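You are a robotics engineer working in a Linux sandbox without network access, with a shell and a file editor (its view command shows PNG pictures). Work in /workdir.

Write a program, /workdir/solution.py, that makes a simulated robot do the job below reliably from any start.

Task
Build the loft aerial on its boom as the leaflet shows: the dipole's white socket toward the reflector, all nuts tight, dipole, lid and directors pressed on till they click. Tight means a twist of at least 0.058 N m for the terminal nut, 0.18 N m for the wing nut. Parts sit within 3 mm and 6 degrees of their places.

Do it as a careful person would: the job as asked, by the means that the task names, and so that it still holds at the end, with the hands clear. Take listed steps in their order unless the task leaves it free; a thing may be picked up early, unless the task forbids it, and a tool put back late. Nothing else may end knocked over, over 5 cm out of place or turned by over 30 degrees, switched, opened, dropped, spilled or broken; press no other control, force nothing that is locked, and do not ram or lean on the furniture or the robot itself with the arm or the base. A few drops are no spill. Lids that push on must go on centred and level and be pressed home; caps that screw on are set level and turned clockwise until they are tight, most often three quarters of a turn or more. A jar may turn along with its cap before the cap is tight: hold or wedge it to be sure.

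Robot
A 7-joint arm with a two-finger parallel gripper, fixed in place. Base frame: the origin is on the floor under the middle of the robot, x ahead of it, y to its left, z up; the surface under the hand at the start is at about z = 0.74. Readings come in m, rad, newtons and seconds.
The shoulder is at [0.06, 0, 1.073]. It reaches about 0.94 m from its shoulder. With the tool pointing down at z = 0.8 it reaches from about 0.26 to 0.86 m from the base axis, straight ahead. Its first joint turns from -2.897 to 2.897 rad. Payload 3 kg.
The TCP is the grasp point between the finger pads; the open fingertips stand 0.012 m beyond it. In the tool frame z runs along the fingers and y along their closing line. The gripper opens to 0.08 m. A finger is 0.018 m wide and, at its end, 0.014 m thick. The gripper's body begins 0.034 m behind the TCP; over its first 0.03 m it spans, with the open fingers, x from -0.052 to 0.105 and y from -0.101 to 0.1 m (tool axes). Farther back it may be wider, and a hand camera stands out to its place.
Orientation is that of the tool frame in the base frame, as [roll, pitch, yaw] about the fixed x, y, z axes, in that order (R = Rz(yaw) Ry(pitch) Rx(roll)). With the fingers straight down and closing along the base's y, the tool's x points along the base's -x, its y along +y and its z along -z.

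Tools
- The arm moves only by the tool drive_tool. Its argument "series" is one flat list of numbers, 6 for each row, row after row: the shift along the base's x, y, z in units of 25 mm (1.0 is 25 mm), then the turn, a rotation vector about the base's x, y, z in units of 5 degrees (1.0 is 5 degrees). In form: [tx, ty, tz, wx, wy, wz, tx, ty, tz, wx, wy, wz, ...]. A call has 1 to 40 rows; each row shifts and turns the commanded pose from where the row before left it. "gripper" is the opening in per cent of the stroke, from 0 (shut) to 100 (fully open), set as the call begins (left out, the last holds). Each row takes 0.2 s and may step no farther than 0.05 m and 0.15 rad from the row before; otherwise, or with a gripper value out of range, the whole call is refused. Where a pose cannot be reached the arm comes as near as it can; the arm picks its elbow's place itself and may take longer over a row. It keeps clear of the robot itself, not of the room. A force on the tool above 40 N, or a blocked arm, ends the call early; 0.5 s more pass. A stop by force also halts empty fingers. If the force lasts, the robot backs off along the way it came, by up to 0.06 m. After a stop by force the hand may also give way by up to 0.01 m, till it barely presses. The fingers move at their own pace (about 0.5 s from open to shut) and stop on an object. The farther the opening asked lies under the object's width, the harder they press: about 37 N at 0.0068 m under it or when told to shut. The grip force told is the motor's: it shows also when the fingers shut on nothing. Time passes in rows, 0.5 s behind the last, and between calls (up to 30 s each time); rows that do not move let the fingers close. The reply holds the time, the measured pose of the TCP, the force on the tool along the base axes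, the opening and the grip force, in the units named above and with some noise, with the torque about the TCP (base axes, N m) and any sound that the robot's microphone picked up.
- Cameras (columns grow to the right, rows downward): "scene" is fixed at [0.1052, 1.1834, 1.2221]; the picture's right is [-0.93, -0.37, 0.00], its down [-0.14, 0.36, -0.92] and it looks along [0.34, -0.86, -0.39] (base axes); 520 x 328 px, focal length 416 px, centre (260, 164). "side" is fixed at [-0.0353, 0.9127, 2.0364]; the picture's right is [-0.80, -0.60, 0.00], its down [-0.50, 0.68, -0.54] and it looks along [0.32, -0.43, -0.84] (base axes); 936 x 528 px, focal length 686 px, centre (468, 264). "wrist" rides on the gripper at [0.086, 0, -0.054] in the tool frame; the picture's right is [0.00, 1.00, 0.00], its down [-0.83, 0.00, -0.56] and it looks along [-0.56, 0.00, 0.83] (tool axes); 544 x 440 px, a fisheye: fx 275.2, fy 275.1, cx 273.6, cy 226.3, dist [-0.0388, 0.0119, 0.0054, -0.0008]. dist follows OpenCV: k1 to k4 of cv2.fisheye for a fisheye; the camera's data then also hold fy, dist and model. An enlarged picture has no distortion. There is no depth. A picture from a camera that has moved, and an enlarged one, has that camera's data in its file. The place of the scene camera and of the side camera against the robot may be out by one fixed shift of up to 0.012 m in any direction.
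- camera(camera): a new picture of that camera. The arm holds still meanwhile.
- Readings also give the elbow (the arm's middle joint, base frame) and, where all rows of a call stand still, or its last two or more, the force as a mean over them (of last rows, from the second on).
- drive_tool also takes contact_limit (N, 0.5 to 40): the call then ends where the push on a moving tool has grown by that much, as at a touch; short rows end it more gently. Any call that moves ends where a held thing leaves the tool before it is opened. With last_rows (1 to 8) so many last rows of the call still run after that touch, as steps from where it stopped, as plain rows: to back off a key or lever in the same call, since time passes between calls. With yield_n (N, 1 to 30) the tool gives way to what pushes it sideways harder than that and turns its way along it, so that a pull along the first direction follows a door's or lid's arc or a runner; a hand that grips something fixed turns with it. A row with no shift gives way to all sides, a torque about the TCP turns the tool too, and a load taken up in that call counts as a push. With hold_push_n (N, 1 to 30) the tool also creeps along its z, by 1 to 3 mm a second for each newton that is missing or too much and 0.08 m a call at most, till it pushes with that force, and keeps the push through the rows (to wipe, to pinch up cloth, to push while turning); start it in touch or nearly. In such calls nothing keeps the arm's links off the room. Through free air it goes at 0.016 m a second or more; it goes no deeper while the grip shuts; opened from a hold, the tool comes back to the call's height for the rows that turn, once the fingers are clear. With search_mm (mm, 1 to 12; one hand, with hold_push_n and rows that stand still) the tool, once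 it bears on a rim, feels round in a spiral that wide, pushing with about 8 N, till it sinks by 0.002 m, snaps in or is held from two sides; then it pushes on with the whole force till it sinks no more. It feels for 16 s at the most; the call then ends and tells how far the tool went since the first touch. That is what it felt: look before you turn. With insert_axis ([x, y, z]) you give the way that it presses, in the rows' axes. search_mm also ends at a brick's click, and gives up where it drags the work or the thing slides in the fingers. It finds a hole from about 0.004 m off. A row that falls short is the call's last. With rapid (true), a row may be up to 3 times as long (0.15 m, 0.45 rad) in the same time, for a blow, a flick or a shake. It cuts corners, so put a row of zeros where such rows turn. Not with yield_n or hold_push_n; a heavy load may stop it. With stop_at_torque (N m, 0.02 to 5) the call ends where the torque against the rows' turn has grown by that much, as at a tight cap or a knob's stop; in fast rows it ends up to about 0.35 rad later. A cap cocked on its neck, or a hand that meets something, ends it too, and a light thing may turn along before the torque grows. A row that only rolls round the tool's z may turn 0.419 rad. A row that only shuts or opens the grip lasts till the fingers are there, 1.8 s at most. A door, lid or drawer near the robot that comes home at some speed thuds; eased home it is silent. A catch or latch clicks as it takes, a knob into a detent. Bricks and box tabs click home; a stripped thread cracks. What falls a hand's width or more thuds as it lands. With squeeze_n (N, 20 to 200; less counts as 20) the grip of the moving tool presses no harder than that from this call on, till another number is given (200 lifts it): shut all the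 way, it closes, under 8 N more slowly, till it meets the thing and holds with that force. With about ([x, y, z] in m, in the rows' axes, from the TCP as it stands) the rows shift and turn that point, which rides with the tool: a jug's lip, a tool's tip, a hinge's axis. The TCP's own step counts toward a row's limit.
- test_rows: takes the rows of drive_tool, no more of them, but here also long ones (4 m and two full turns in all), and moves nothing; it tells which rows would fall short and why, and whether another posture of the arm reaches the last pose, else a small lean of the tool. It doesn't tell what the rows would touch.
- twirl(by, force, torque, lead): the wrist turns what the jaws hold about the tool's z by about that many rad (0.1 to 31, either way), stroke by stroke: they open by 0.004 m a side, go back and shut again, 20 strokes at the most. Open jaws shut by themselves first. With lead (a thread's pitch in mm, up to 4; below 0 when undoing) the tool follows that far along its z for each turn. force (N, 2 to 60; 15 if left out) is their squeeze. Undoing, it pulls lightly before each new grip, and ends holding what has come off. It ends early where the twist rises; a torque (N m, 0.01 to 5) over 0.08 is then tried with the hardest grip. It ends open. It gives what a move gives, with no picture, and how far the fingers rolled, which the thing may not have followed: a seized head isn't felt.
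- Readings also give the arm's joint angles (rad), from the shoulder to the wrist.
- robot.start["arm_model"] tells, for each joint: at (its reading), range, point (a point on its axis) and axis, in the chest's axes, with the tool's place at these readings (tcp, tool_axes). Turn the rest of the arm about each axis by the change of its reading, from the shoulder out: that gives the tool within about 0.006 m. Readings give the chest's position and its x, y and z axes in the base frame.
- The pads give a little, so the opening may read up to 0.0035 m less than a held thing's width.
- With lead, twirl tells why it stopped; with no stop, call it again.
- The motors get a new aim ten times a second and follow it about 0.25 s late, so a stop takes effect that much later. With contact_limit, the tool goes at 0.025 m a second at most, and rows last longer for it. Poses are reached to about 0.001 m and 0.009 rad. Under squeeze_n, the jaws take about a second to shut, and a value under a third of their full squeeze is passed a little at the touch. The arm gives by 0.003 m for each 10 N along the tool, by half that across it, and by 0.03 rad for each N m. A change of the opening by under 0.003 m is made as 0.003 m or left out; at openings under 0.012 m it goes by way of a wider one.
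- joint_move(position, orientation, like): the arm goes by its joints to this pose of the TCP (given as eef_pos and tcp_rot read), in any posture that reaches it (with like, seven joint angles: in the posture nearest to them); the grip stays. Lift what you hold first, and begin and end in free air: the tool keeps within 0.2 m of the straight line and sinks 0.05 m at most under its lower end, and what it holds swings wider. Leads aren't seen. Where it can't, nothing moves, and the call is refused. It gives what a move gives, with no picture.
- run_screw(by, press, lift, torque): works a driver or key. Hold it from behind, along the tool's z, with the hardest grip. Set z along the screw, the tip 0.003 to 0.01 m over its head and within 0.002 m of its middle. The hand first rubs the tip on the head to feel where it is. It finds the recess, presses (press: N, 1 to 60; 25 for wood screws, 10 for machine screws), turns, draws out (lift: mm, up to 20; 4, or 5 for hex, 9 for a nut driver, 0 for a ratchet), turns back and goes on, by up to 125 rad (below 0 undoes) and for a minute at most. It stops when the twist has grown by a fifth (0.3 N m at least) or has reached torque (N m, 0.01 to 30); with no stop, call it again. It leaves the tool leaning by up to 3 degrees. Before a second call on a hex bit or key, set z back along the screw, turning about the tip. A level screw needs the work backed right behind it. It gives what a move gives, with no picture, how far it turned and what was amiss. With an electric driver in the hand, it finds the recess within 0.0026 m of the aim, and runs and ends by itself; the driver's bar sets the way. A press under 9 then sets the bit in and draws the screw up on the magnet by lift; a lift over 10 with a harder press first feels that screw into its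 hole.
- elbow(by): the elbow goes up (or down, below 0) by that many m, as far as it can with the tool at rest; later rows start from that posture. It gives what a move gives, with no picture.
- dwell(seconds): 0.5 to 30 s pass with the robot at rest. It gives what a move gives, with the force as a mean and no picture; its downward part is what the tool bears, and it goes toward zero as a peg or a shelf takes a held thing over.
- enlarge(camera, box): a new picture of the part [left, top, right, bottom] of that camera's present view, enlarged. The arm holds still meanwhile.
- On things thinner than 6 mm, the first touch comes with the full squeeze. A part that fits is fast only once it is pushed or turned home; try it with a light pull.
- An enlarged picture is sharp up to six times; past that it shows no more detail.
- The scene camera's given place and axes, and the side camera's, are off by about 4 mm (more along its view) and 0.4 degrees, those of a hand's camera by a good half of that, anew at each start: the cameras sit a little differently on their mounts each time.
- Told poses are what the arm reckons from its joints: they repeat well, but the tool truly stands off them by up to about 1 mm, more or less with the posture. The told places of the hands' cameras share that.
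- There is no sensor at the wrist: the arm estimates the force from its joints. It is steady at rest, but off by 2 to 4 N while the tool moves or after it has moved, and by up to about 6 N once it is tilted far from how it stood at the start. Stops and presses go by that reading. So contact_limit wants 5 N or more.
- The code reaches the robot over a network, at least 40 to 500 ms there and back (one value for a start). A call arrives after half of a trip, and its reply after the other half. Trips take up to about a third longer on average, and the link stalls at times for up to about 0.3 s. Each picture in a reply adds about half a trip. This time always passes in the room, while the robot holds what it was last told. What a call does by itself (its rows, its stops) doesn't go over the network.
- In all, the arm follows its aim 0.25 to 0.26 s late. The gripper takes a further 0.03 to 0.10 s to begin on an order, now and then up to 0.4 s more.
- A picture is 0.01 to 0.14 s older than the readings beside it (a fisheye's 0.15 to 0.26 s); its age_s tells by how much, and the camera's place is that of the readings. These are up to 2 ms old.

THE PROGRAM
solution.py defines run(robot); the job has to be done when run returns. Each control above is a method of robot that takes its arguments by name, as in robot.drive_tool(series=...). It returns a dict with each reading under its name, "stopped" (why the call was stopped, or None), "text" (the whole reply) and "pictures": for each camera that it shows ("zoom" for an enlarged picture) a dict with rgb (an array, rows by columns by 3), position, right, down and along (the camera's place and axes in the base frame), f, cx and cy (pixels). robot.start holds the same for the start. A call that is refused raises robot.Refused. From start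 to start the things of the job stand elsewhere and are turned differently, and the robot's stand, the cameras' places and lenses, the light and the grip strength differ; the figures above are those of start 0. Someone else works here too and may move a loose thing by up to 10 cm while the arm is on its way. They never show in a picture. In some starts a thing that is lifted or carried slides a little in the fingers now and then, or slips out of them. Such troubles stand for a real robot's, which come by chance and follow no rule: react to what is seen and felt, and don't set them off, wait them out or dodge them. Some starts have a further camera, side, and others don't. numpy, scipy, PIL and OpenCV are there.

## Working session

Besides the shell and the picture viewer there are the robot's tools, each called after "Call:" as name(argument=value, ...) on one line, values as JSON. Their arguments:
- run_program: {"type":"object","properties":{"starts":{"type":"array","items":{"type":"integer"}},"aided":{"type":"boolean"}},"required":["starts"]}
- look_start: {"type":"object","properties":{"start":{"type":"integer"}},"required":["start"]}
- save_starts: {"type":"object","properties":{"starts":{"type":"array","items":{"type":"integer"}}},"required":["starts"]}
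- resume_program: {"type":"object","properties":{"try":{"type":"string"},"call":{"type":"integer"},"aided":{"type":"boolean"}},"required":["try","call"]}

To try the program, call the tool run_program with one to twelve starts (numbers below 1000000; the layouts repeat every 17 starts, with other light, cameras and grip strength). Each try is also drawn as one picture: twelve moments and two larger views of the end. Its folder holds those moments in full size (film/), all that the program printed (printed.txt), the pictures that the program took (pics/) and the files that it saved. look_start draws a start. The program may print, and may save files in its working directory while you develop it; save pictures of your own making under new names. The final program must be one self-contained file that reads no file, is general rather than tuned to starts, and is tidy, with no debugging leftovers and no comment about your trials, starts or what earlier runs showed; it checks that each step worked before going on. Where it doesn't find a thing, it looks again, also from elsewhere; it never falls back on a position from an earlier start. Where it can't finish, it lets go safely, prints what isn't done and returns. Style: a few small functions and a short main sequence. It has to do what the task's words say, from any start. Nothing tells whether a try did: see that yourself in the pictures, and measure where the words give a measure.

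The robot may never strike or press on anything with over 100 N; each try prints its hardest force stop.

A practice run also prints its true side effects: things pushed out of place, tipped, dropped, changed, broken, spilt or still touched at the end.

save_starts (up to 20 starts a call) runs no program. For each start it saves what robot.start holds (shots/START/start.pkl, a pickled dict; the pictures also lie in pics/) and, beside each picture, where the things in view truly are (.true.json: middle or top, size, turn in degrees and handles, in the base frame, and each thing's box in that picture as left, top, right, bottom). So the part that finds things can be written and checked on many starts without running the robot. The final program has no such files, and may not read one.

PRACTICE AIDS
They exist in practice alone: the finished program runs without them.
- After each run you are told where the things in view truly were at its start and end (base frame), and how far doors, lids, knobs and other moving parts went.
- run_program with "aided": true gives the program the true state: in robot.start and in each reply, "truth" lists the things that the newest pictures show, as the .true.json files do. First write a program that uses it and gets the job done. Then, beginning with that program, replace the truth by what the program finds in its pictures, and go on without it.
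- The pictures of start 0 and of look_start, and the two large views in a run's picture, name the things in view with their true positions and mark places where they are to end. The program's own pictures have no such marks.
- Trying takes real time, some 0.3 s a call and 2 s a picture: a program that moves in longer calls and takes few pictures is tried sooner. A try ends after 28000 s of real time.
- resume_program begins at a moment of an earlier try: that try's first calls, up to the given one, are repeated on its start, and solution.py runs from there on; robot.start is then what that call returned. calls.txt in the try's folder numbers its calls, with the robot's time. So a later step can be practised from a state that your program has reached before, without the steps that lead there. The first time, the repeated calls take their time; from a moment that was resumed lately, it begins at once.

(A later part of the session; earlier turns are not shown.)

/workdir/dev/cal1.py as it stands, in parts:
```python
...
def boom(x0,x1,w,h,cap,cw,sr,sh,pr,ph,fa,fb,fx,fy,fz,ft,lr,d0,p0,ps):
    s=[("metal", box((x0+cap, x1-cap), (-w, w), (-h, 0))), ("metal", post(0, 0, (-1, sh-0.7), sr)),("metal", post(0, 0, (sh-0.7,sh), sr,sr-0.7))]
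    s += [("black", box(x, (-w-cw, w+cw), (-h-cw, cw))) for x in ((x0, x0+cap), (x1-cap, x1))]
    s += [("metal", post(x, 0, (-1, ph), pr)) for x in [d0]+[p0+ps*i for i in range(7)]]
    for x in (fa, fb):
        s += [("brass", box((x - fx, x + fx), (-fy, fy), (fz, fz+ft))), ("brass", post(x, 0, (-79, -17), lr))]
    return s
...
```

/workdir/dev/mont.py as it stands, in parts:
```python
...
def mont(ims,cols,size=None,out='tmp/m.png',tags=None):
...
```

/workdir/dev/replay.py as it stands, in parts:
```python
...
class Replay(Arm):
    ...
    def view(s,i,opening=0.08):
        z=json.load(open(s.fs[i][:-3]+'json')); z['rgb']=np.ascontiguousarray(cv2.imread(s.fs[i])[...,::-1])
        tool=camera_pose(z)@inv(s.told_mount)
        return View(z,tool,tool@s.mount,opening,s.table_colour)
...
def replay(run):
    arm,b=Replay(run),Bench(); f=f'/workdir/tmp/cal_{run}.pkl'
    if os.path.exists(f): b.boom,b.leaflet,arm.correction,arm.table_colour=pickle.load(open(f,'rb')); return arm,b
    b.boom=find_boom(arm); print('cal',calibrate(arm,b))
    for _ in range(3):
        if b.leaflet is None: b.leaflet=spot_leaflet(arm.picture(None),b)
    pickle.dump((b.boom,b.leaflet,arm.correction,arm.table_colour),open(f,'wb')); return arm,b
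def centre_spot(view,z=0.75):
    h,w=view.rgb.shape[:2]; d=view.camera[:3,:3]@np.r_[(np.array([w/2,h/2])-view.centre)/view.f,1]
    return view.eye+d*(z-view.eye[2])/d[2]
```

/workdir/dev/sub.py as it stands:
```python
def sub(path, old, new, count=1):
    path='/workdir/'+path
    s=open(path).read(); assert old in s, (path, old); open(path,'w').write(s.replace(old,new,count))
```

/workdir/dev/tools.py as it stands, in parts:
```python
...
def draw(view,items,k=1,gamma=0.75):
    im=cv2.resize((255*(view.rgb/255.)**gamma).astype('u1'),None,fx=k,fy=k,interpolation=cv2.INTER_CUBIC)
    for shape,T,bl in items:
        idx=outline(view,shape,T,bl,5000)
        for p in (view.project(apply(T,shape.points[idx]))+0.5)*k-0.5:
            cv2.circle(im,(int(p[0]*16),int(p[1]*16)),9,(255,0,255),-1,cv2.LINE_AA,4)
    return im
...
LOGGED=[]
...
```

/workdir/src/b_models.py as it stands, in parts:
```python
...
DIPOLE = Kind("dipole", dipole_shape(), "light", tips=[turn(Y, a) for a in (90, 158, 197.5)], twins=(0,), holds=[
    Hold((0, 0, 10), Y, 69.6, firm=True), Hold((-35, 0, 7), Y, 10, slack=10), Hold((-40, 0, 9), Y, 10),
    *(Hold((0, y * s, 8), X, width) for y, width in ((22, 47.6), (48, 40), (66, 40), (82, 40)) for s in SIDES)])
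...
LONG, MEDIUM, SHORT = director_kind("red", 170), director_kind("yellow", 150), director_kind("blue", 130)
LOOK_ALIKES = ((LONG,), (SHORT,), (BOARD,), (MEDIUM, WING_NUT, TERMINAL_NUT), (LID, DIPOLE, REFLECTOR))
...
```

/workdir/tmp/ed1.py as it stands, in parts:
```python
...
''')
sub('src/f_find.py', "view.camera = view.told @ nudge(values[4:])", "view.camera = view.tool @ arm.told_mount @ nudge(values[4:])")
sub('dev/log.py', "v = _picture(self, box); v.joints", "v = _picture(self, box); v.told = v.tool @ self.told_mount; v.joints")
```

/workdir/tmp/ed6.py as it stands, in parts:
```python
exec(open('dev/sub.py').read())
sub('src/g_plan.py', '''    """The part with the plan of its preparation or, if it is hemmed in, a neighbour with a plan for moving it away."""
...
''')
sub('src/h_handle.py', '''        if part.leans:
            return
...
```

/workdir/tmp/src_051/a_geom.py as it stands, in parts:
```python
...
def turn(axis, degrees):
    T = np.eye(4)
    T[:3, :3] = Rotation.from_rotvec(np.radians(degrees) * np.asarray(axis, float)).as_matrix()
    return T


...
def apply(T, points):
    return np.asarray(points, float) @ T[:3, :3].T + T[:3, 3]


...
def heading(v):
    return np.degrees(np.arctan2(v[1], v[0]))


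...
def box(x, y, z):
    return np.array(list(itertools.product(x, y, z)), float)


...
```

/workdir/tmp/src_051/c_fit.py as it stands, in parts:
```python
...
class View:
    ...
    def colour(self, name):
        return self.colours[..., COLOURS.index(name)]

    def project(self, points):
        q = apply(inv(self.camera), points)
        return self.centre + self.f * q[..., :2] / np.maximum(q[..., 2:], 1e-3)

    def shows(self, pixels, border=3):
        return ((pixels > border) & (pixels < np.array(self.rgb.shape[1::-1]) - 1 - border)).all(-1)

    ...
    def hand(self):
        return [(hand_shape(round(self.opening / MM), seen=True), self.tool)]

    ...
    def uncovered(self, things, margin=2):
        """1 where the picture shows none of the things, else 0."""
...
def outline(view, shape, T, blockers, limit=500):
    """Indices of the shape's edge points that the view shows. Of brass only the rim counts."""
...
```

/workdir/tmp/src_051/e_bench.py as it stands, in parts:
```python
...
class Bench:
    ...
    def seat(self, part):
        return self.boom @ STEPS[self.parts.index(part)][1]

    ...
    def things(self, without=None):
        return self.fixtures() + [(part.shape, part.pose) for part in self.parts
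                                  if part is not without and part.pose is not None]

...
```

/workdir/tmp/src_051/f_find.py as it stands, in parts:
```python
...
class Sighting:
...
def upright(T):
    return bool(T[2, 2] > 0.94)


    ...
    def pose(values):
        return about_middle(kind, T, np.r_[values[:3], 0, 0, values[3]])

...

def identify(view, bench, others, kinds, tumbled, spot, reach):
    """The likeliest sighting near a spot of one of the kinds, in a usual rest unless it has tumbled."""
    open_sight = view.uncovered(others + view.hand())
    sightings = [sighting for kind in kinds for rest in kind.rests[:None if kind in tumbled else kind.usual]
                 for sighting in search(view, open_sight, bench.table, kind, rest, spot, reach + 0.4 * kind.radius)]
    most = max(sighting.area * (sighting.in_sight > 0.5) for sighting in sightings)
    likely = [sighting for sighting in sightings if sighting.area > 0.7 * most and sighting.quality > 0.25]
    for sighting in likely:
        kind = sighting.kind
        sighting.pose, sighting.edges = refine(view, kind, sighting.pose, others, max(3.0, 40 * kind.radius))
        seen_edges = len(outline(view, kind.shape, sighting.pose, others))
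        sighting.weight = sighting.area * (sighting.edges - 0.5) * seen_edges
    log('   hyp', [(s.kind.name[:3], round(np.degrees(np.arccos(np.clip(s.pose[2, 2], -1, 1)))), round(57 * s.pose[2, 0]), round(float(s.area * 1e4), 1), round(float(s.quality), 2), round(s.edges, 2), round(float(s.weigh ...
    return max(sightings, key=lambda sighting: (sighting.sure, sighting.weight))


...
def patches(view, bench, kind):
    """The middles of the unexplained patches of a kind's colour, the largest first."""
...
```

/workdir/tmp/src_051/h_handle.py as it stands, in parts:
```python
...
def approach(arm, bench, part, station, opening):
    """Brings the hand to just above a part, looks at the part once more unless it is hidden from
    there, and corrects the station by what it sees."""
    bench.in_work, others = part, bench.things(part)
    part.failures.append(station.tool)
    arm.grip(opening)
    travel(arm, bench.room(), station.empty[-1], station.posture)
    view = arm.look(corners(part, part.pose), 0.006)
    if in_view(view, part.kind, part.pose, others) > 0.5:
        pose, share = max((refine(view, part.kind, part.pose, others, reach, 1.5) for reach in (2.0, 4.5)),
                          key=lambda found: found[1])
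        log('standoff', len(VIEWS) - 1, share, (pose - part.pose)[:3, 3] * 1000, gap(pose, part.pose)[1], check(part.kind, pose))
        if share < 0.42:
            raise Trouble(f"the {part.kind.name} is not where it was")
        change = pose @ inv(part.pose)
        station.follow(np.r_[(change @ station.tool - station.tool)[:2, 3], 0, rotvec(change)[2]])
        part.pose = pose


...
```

View /workdir/tmp/m.png

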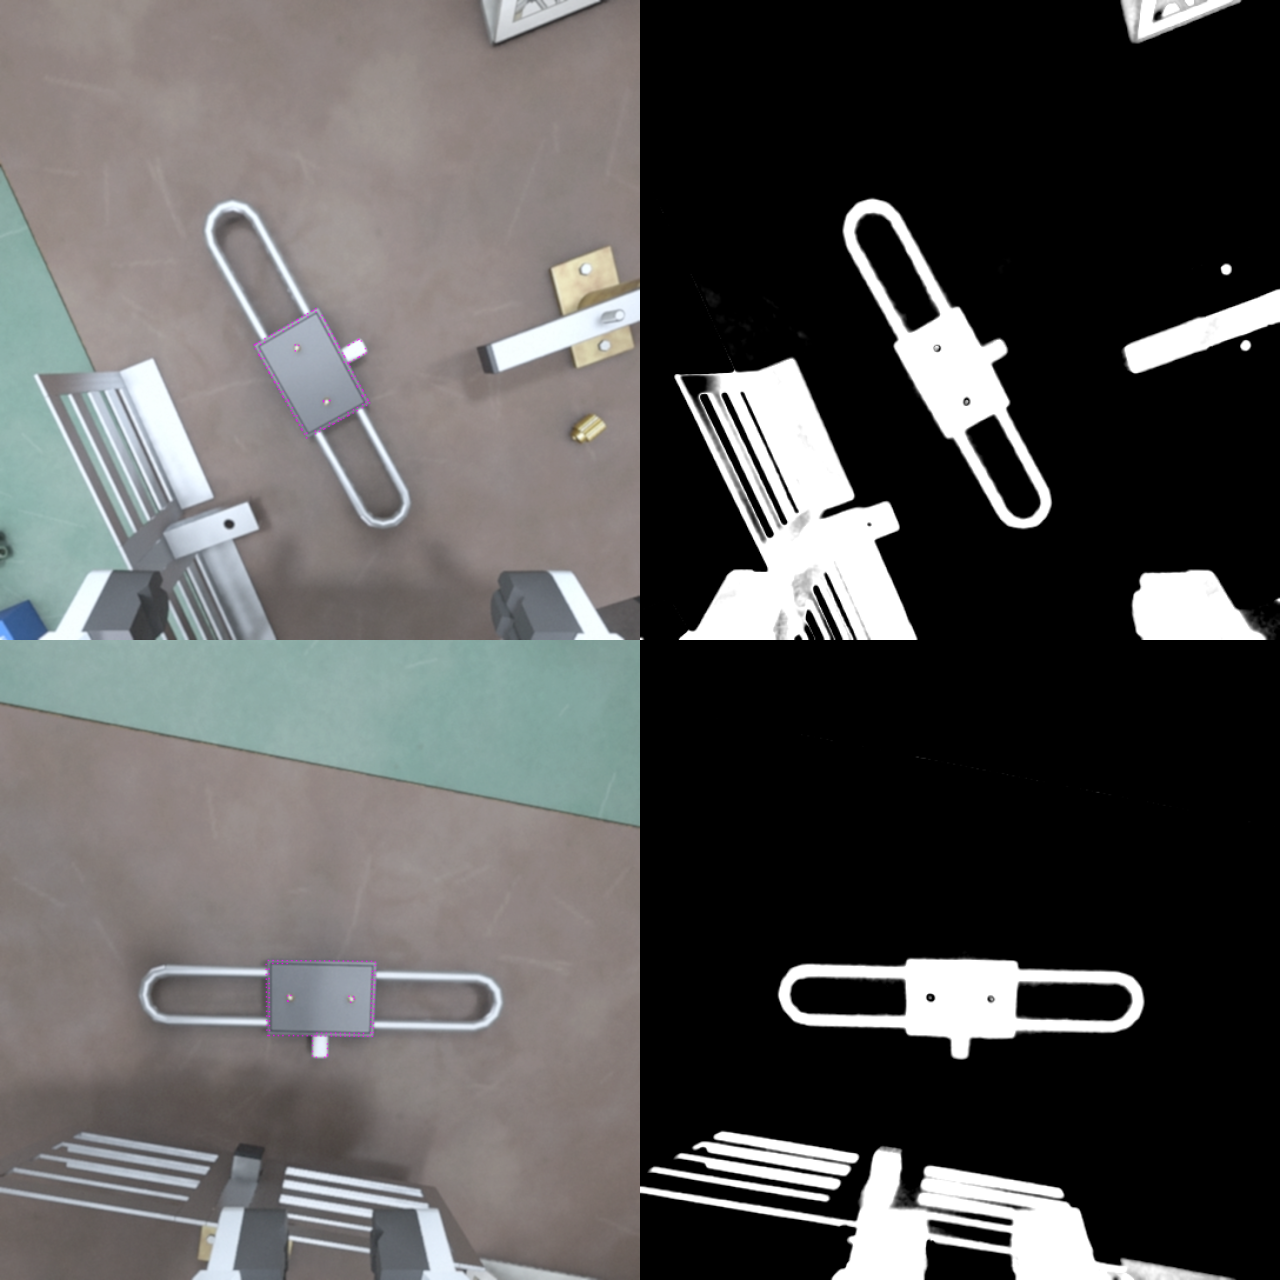

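```bash
cd /workdir && cat > tmp/a.py <<'E'
exec(open('/workdir/dev/replay.py').read())
arm,b=replay('051_start298'); ims=[]
print('boom',b.boom[:3,3],heading(b.boom[:3,0]))
for p in b.parts[:2]: p.pose=b.seat(p); p.mounted=True
v=arm.view(17); f0=identify(v,b,b.things(),LOOK_ALIKES[-1],[],centre_spot(v),0.03)
v=arm.view(46)
for d in ((0,0),(0.003,0),(0,0.004),(-0.004,-0.003)):
    LOGGED.clear()
    f=identify(v,b,b.things(),LOOK_ALIKES[-1],[],apply(f0.pose,DIPOLE.middle)+np.r_[d,0],0.02)
    print(f.kind.name,f.pose[:3,3],heading(f.pose[:3,0]),f.in_sight,LOGGED)
print([ (i,os.path.basename(arm.fs[i])) for i in range(45,50)])
for i in (46,47,48,49):
    v=arm.view(i); print(i,v.tool[:3,3],heading(v.tool[:3,0]))
    ims.append(draw(v,[(DIPOLE.shape,f.pose if i<48 else b.seat(b.parts[2]),[])],2))
ims.append(np.dstack([np.uint8(255*arm.view(46).uncovered(b.things()+arm.view(46).hand()))]*3))
mont(ims,3,500)
E
python tmp/a.py; sed -n 408,450p runs/051_start298/calls.txt | tr '\n' ';'
```

```text
boom [0.5203 0.3154 0.8203] -89.99957678332393
dipole [0.5449 0.4661 0.7523] 99.1016182919185 0.9988644 [('   hyp', [('dip', 0, 0, 59.7, 0.92, 0.75, 20.9), ('dip', 0, 0, 55.5, 0.86, 0.73, 17.7)])]
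dipole [0.5446 0.466  0.7523] 99.4009086563789 0.99886364 [('   hyp', [('dip', 0, 0, 60.2, 0.93, 0.78, 23.4), ('dip', 0, 0, 55.7, 0.86, 0.77, 21.4)])]
dipole [0.5444 0.4661 0.7523] 99.25692166531347 0.99886286 [('   hyp', [('dip', 0, 0, 58.9, 0.91, 0.88, 31.6), ('dip', 0, 0, 54.2, 0.84, 0.71, 16.1)])]
dipole [0.5447 0.4661 0.7523] 99.1484332159875 0.9988721 [('   hyp', [('dip', 0, 0, 61.6, 0.95, 0.78, 23.6), ('dip', 0, 0, 55.8, 0.86, 0.73, 18.0)])]
[(45, '454_zoom.png'), (46, '461_zoom.png'), (47, '467_zoom.png'), (48, '480_zoom.png'), (49, '493_zoom.png')]
46 [0.5575 0.4075 0.9631] 100.10200670589423
47 [0.5441 0.4657 0.7971] 98.97056594289612
48 [0.5195 0.2359 0.8637] 89.95851603065232
49 [0.519  0.2351 0.8752] 89.61372383732694
408 929.5 s joint_move;409 930.5 s drive_tool;410 931.8 s dwell;411 932.1 s enlarge;412 934.9 s drive_tool;413 937.6 s drive_tool;414 939.2 s joint_move;415 940.3 s drive_tool;416 941.6 s dwell;417 941.9 s enlarge;418 944.4 s drive_tool;419 945.4 s drive_tool;420 946.5 s drive_tool;421 947.5 s drive_tool;422 949.3 s drive_tool;423 951.8 s drive_tool;424 952.9 s drive_tool;425 956.4 s drive_tool;426 957.9 s joint_move;427 961.0 s drive_tool;428 962.3 s dwell;429 962.7 s enlarge;430 964.6 s drive_tool;431 965.7 s drive_tool;432 966.7 s drive_tool;433 973.2 s drive_tool;434 975.9 s drive_tool;435 989.3 s drive_tool;436 991.9 s drive_tool;437 998.5 s drive_tool;438 1000.1 s drive_tool;439 1001.9 s drive_tool;440 1004.5 s drive_tool;441 1005.8 s dwell;442 1006.1 s enlarge;443 1014.0 s drive_tool;444 1015.4 s joint_move;445 1016.9 s joint_move;446 1018.4 s joint_move;447 1019.4 s drive_tool;448 1020.7 s dwell;449 1021.1 s enlarge;450 1023.5 s drive_tool;
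```

View /workdir/tmp/m.png

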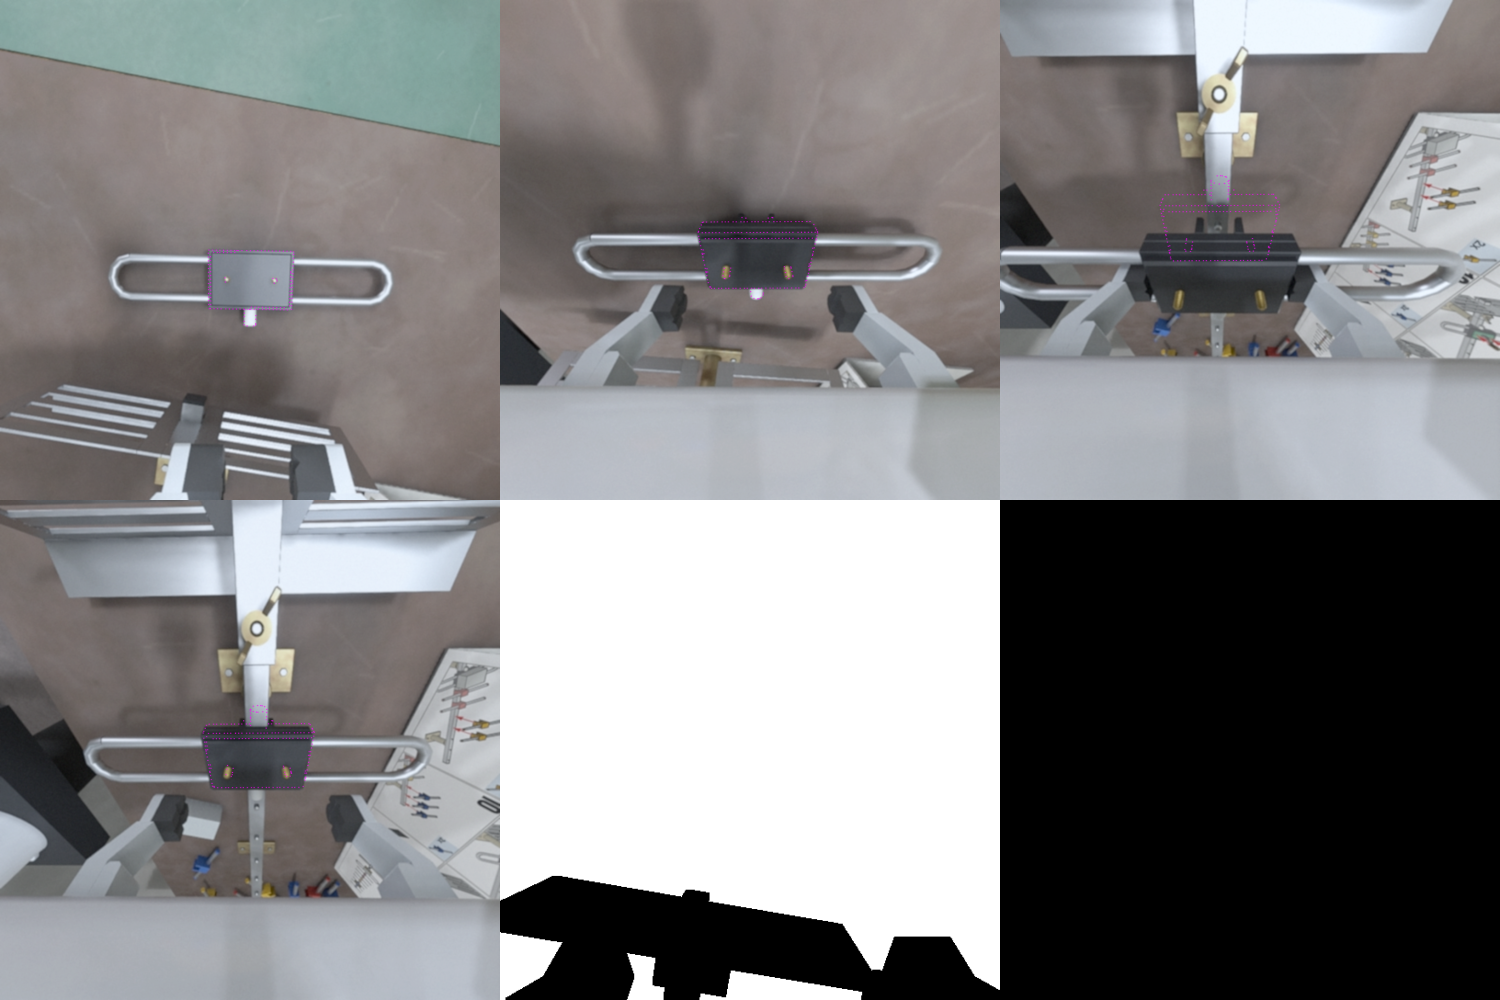

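```bash
cd /workdir && python - <<'E'
exec(open('dev/sub.py').read())
sub('src/f_find.py','''def identify(view, bench, others,''','''def faces_about(view, kind, T, blockers):
    """Whether the view shows an upright dipole's white socket on the other side than the pose has it."""
    light = np.maximum(view.colour("light"), 1 - view.uncovered(blockers + view.hand()))
    pixels = view.project(apply(T, box((-0.035, -0.032, 0.032, 0.035), (-0.002, 0.002), (0.01,))))
    own_side, other_side = cv2.remap(light, np.float32(pixels).reshape(2, 4, 2), None, cv2.INTER_LINEAR).mean(1)
    return kind is DIPOLE and upright(T) and view.shows(pixels).all() and other_side > own_side + 0.5


def identify(view, bench, others,''')
sub('src/f_find.py','''        seen_edges = len(outline(view, kind.shape, sighting.pose, others))
''','''        if faces_about(view, kind, sighting.pose, others):
            sighting.pose = sighting.pose @ turn(Z, 180)
        seen_edges = len(outline(view, kind.shape, sighting.pose, others))
''')
sub('src/h_handle.py','''        if share < 0.42:
''','''        if share < 0.42 or faces_about(view, part.kind, pose, others):
''')
E
cat > tmp/a.py <<'E'
exec(open('/workdir/dev/replay.py').read())
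arm,b=replay('051_start298'); ims=[]
v=arm.view(46); f=identify(v,b,b.things(),LOOK_ALIKES[-1],[],centre_spot(v),0.03); print(heading(f.pose[:3,0]))
for i in (17,46,47):
    v=arm.view(i); print(i,[faces_about(v,DIPOLE,f.pose@turn(Z,a),b.things()) for a in (0,180)])
for run,kinds,idx in (('051_start308',(SHORT,),(11,28,29,30,31,32,33,34,36)),('051_start302',(LONG,),(11,30,31,32,33,37,45))):
    arm,b=replay(run); print(run,'boom',b.boom[:2,3],heading(b.boom[:3,0]))
    for i in idx:
        v=arm.view(i); sp=[s for s in patches(v,b,kinds[0]) if np.linalg.norm(s[:2])>0.87]
        if not sp: print(i,'none',v.tool[:3,3]); continue
        f=identify(v,b,b.things(),kinds,[],sp[0],0.02); m=apply(f.pose,f.kind.middle)
        print(i,os.path.basename(arm.fs[i]),f.sure,m[:2],'r %.3f'%np.linalg.norm(m[:2]-(0.06,0)),'rod %.0f'%heading(f.pose[:3,1]),'tool',v.tool[:3,3],'z',v.tool[:3,2],'close %.0f'%heading(v.tool[:3,1]))
E
python tmp/a.py
```

```text
99.5413927836314
17 [np.False_, np.True_]
46 [np.False_, np.True_]
47 [np.False_, np.True_]
cal True
051_start308 boom [0.1809 0.6241] -44.99975365874964
11 048_zoom.png True [0.7813 0.4956] r 0.875 rod 176 tool [0.7177 0.3087 1.1059] z [-0.2048  0.3538 -0.9126] close 30
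28 197_zoom.png True [0.7813 0.4952] r 0.875 rod 176 tool [0.7689 0.4164 0.8902] z [ 0.1002  0.5573 -0.8242] close -10
29 205_zoom.png True [0.781  0.4945] r 0.874 rod 176 tool [0.7052 0.4875 0.7915] z [ 0.5417  0.5404 -0.6439] close -45
30 216_zoom.png True [0.8097 0.5493] r 0.929 rod -148 tool [0.7567 0.3587 0.9601] z [ 0.1244  0.6958 -0.7074] close -10
31 220_zoom.png True [0.8103 0.5485] r 0.929 rod -147 tool [0.7899 0.4264 0.8523] z [ 0.1479  0.8068 -0.572 ] close -10
32 226_zoom.png True [0.8105 0.5485] r 0.930 rod -147 tool [0.7515 0.4985 0.7917] z [ 0.1992  0.7423 -0.6397] close -15
33 240_zoom.png True [0.8025 0.5939] r 0.951 rod -97 tool [0.7852 0.4116 0.9593] z [ 0.1274  0.6926 -0.71  ] close -10
34 244_zoom.png True [0.803  0.5935] r 0.951 rod -96 tool [0.7813 0.4712 0.8519] z [ 0.1441  0.8044 -0.5764] close -10
36 254_zoom.png True [0.8031 0.5934] r 0.951 rod -96 tool [0.7814 0.471  0.8518] z [ 0.1434  0.8057 -0.5747] close -10
cal True
051_start302 boom [0.7204 0.3641] -90.07355201852008
11 047_zoom.png True [ 0.8901 -0.3226] r 0.891 rod -109 tool [ 0.8469 -0.15    1.1098] z [ 0.3164 -0.2597 -0.9124] close -130
30 236_zoom.png True [ 0.8903 -0.3225] r 0.891 rod -108 tool [ 0.8476 -0.2875  0.9254] z [ 0.3076 -0.2634 -0.9143] close -130
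31 241_zoom.png True [ 0.8897 -0.3223] r 0.890 rod -108 tool [ 0.8719 -0.3165  0.8026] z [ 0.7021 -0.235  -0.6722] close -108
32 254_zoom.png True [ 0.9159 -0.3322] r 0.918 rod -110 tool [ 0.8365 -0.3047  0.9897] z [ 0.3851 -0.1409 -0.9121] close -110
33 258_zoom.png True [ 0.9155 -0.3323] r 0.918 rod -109 tool [ 0.8359 -0.3032  0.9133] z [ 0.5242 -0.1904 -0.8301] close -110
37 296_zoom.png True [ 0.9157 -0.3323] r 0.918 rod -109 tool [ 0.8505 -0.2781  0.913 ] z [ 0.4283 -0.3558 -0.8306] close -130
45 347_zoom.png True [ 0.9157 -0.3321] r 0.918 rod -109 tool [ 0.8508 -0.2774  0.9123] z [ 0.427  -0.3583 -0.8302] close -130
```

```bash
cd /workdir && for f in runs/0[2-5]*_start*/log.txt; do grep -H -A3 -E "^PREP .* rough" <(grep -v '^   >' $f | grep -vE "hyp|by joints|standoff|narrow") | sed "s#/dev/fd/[0-9]*[:-]##" | awk -v f=$(basename $(dirname $f)) '/^PREP/{if(p)print f,p; p=$2" "$3" tw "; for(i=1;i<=NF;i++) if($i=="twist") p=p int($(i+1)); next} /^gripped/{p=p" g"int($2)"/"int($3)} /^TROUBLE/{p=p" "$0} END{if(p)print f,p}'; done | cut -c1-130 | awk '{k=$0; sub(/^[^ ]* /,"",k); print}' | sort -t' ' -k2,3 | tail -70
```

```text
039_start257 blue director tw 22 g0/14 TROUBLE the grip on the blue director missed
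039_start257 blue director tw 23 g0/15 TROUBLE the grip on the blue director missed
039_start257 blue director tw 25 g6/16
039_start257 blue director tw 26 g0/16 TROUBLE the grip on the blue director missed
039_start265 blue director tw 15 TROUBLE the blue director is not where it was
039_start265 blue director tw 5 TROUBLE the blue director is not where it was
039_start265 blue director tw 56 TROUBLE the blue director is not where it was
040_start274 blue director tw 76 g60/63
049_start274 blue director tw 36 g35/35
049_start281 blue director tw 31 g36/39
050_start274 blue director tw 37 g35/35
040_start285 dipole hold tw 14 g34/40 TROUBLE the dipole did not come up with the hand
040_start285 dipole hold tw 6 g35/39 TROUBLE the dipole did not come up with the hand
038_start253 lid hold tw 45 g49/65 TROUBLE INJECTED drop of lid
038_start253 lid hold tw 58 g19/55
038_start254 lid hold tw 58 g0/56 TROUBLE the grip on the lid missed
038_start256 lid hold tw 42 TROUBLE the fingers were stopped short of the lid
039_start262 lid hold tw 32 g49/58 TROUBLE a move fell short (stopped in row 6: the force on the tool passed its limit at 40 N (th
039_start270 lid hold tw 45 g49/65
040_start279 lid hold tw 33 g47/59 TROUBLE a move fell short (stopped in row 2: the force on the tool changed by as much as was as
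046_start273 lid hold tw 44 g54/63
046_start289 lid hold tw 55 g69/70
049_start273 lid hold tw 68 g33/66 TROUBLE a move fell short (stopped in row 10: the held thing left the tool)
049_start287 lid hold tw 45 g49/65
050_start274 lid hold tw 25 g12/37 TROUBLE the lid did not come up with the hand
038_start254 matching board tw 23 g13/39 TROUBLE INJECTED drop of matching board
038_start256 matching board tw 23 g13/38 TROUBLE INJECTED drop of matching board
038_start256 matching board tw 58 TROUBLE a move fell short (stopped in row 2: the force on the tool passed its limit at 41 N (the
038_start256 matching board tw 58 TROUBLE the fingers were stopped short of the matching board
038_start256 matching board tw 58 TROUBLE the fingers were stopped short of the matching board
038_start256 matching board tw 58 TROUBLE the fingers were stopped short of the matching board
038_start256 matching board tw 59 TROUBLE the fingers were stopped short of the matching board
039_start260 matching board tw 20 g13/36
039_start271 matching board tw 23 g13/39
040_start277 matching board tw 20 TROUBLE the matching board is not where it was
040_start277 matching board tw 27 g0/40 TROUBLE the grip on the matching board missed
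040_start277 matching board tw 27 g0/40 TROUBLE the grip on the matching board missed
040_start277 matching board tw 34 g0/43 TROUBLE the grip on the matching board missed
040_start279 matching board tw 24 g13/40
040_start279 matching board tw 39 g0/46 TROUBLE the grip on the matching board missed
049_start277 matching board tw 64 g9/63
050_start277 matching board tw 64 g8/62
039_start272 red director tw 6 g19/24
038_start255 reflector hold tw 5 g14/16
038_start254 terminal nut tw 21 g12/19
038_start255 terminal nut tw 21 g12/20
039_start257 terminal nut tw 11 g12/16
039_start259 terminal nut tw 23 g17/21
039_start265 terminal nut tw 14 g12/18
039_start266 terminal nut tw 24 g19/21
039_start271 terminal nut tw 25 g20/21
039_start272 terminal nut tw 21 g13/20
040_start276 terminal nut tw 23 g19/21
040_start282 terminal nut tw 14 g12/18
040_start283 terminal nut tw 24 g19/21
040_start285 terminal nut tw 21 g12/20
046_start282 terminal nut tw 14 g12/18
046_start289 terminal nut tw 21 g12/20
049_start280 terminal nut tw 14 g13/17
049_start280 terminal nut tw 14 g13/17 TROUBLE there is no clear way for the hand
039_start265 wing nut tw 46 g31/31
039_start267 wing nut tw 51 g30/33
040_start282 wing nut tw 45 g2/30 TROUBLE the wing nut did not come up with the hand
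040_start282 wing nut tw 49 g0/33 TROUBLE the grip on the wing nut missed
040_start283 wing nut tw 5 g14/16
040_start284 wing nut tw 51 g29/33
046_start282 wing nut tw 43 g28/29
046_start282 wing nut tw 49 g13/33 TROUBLE the wing nut did not come up with the hand
046_start289 wing nut tw 35 g8/25
046_start289 yellow director tw 5 g28/30
```

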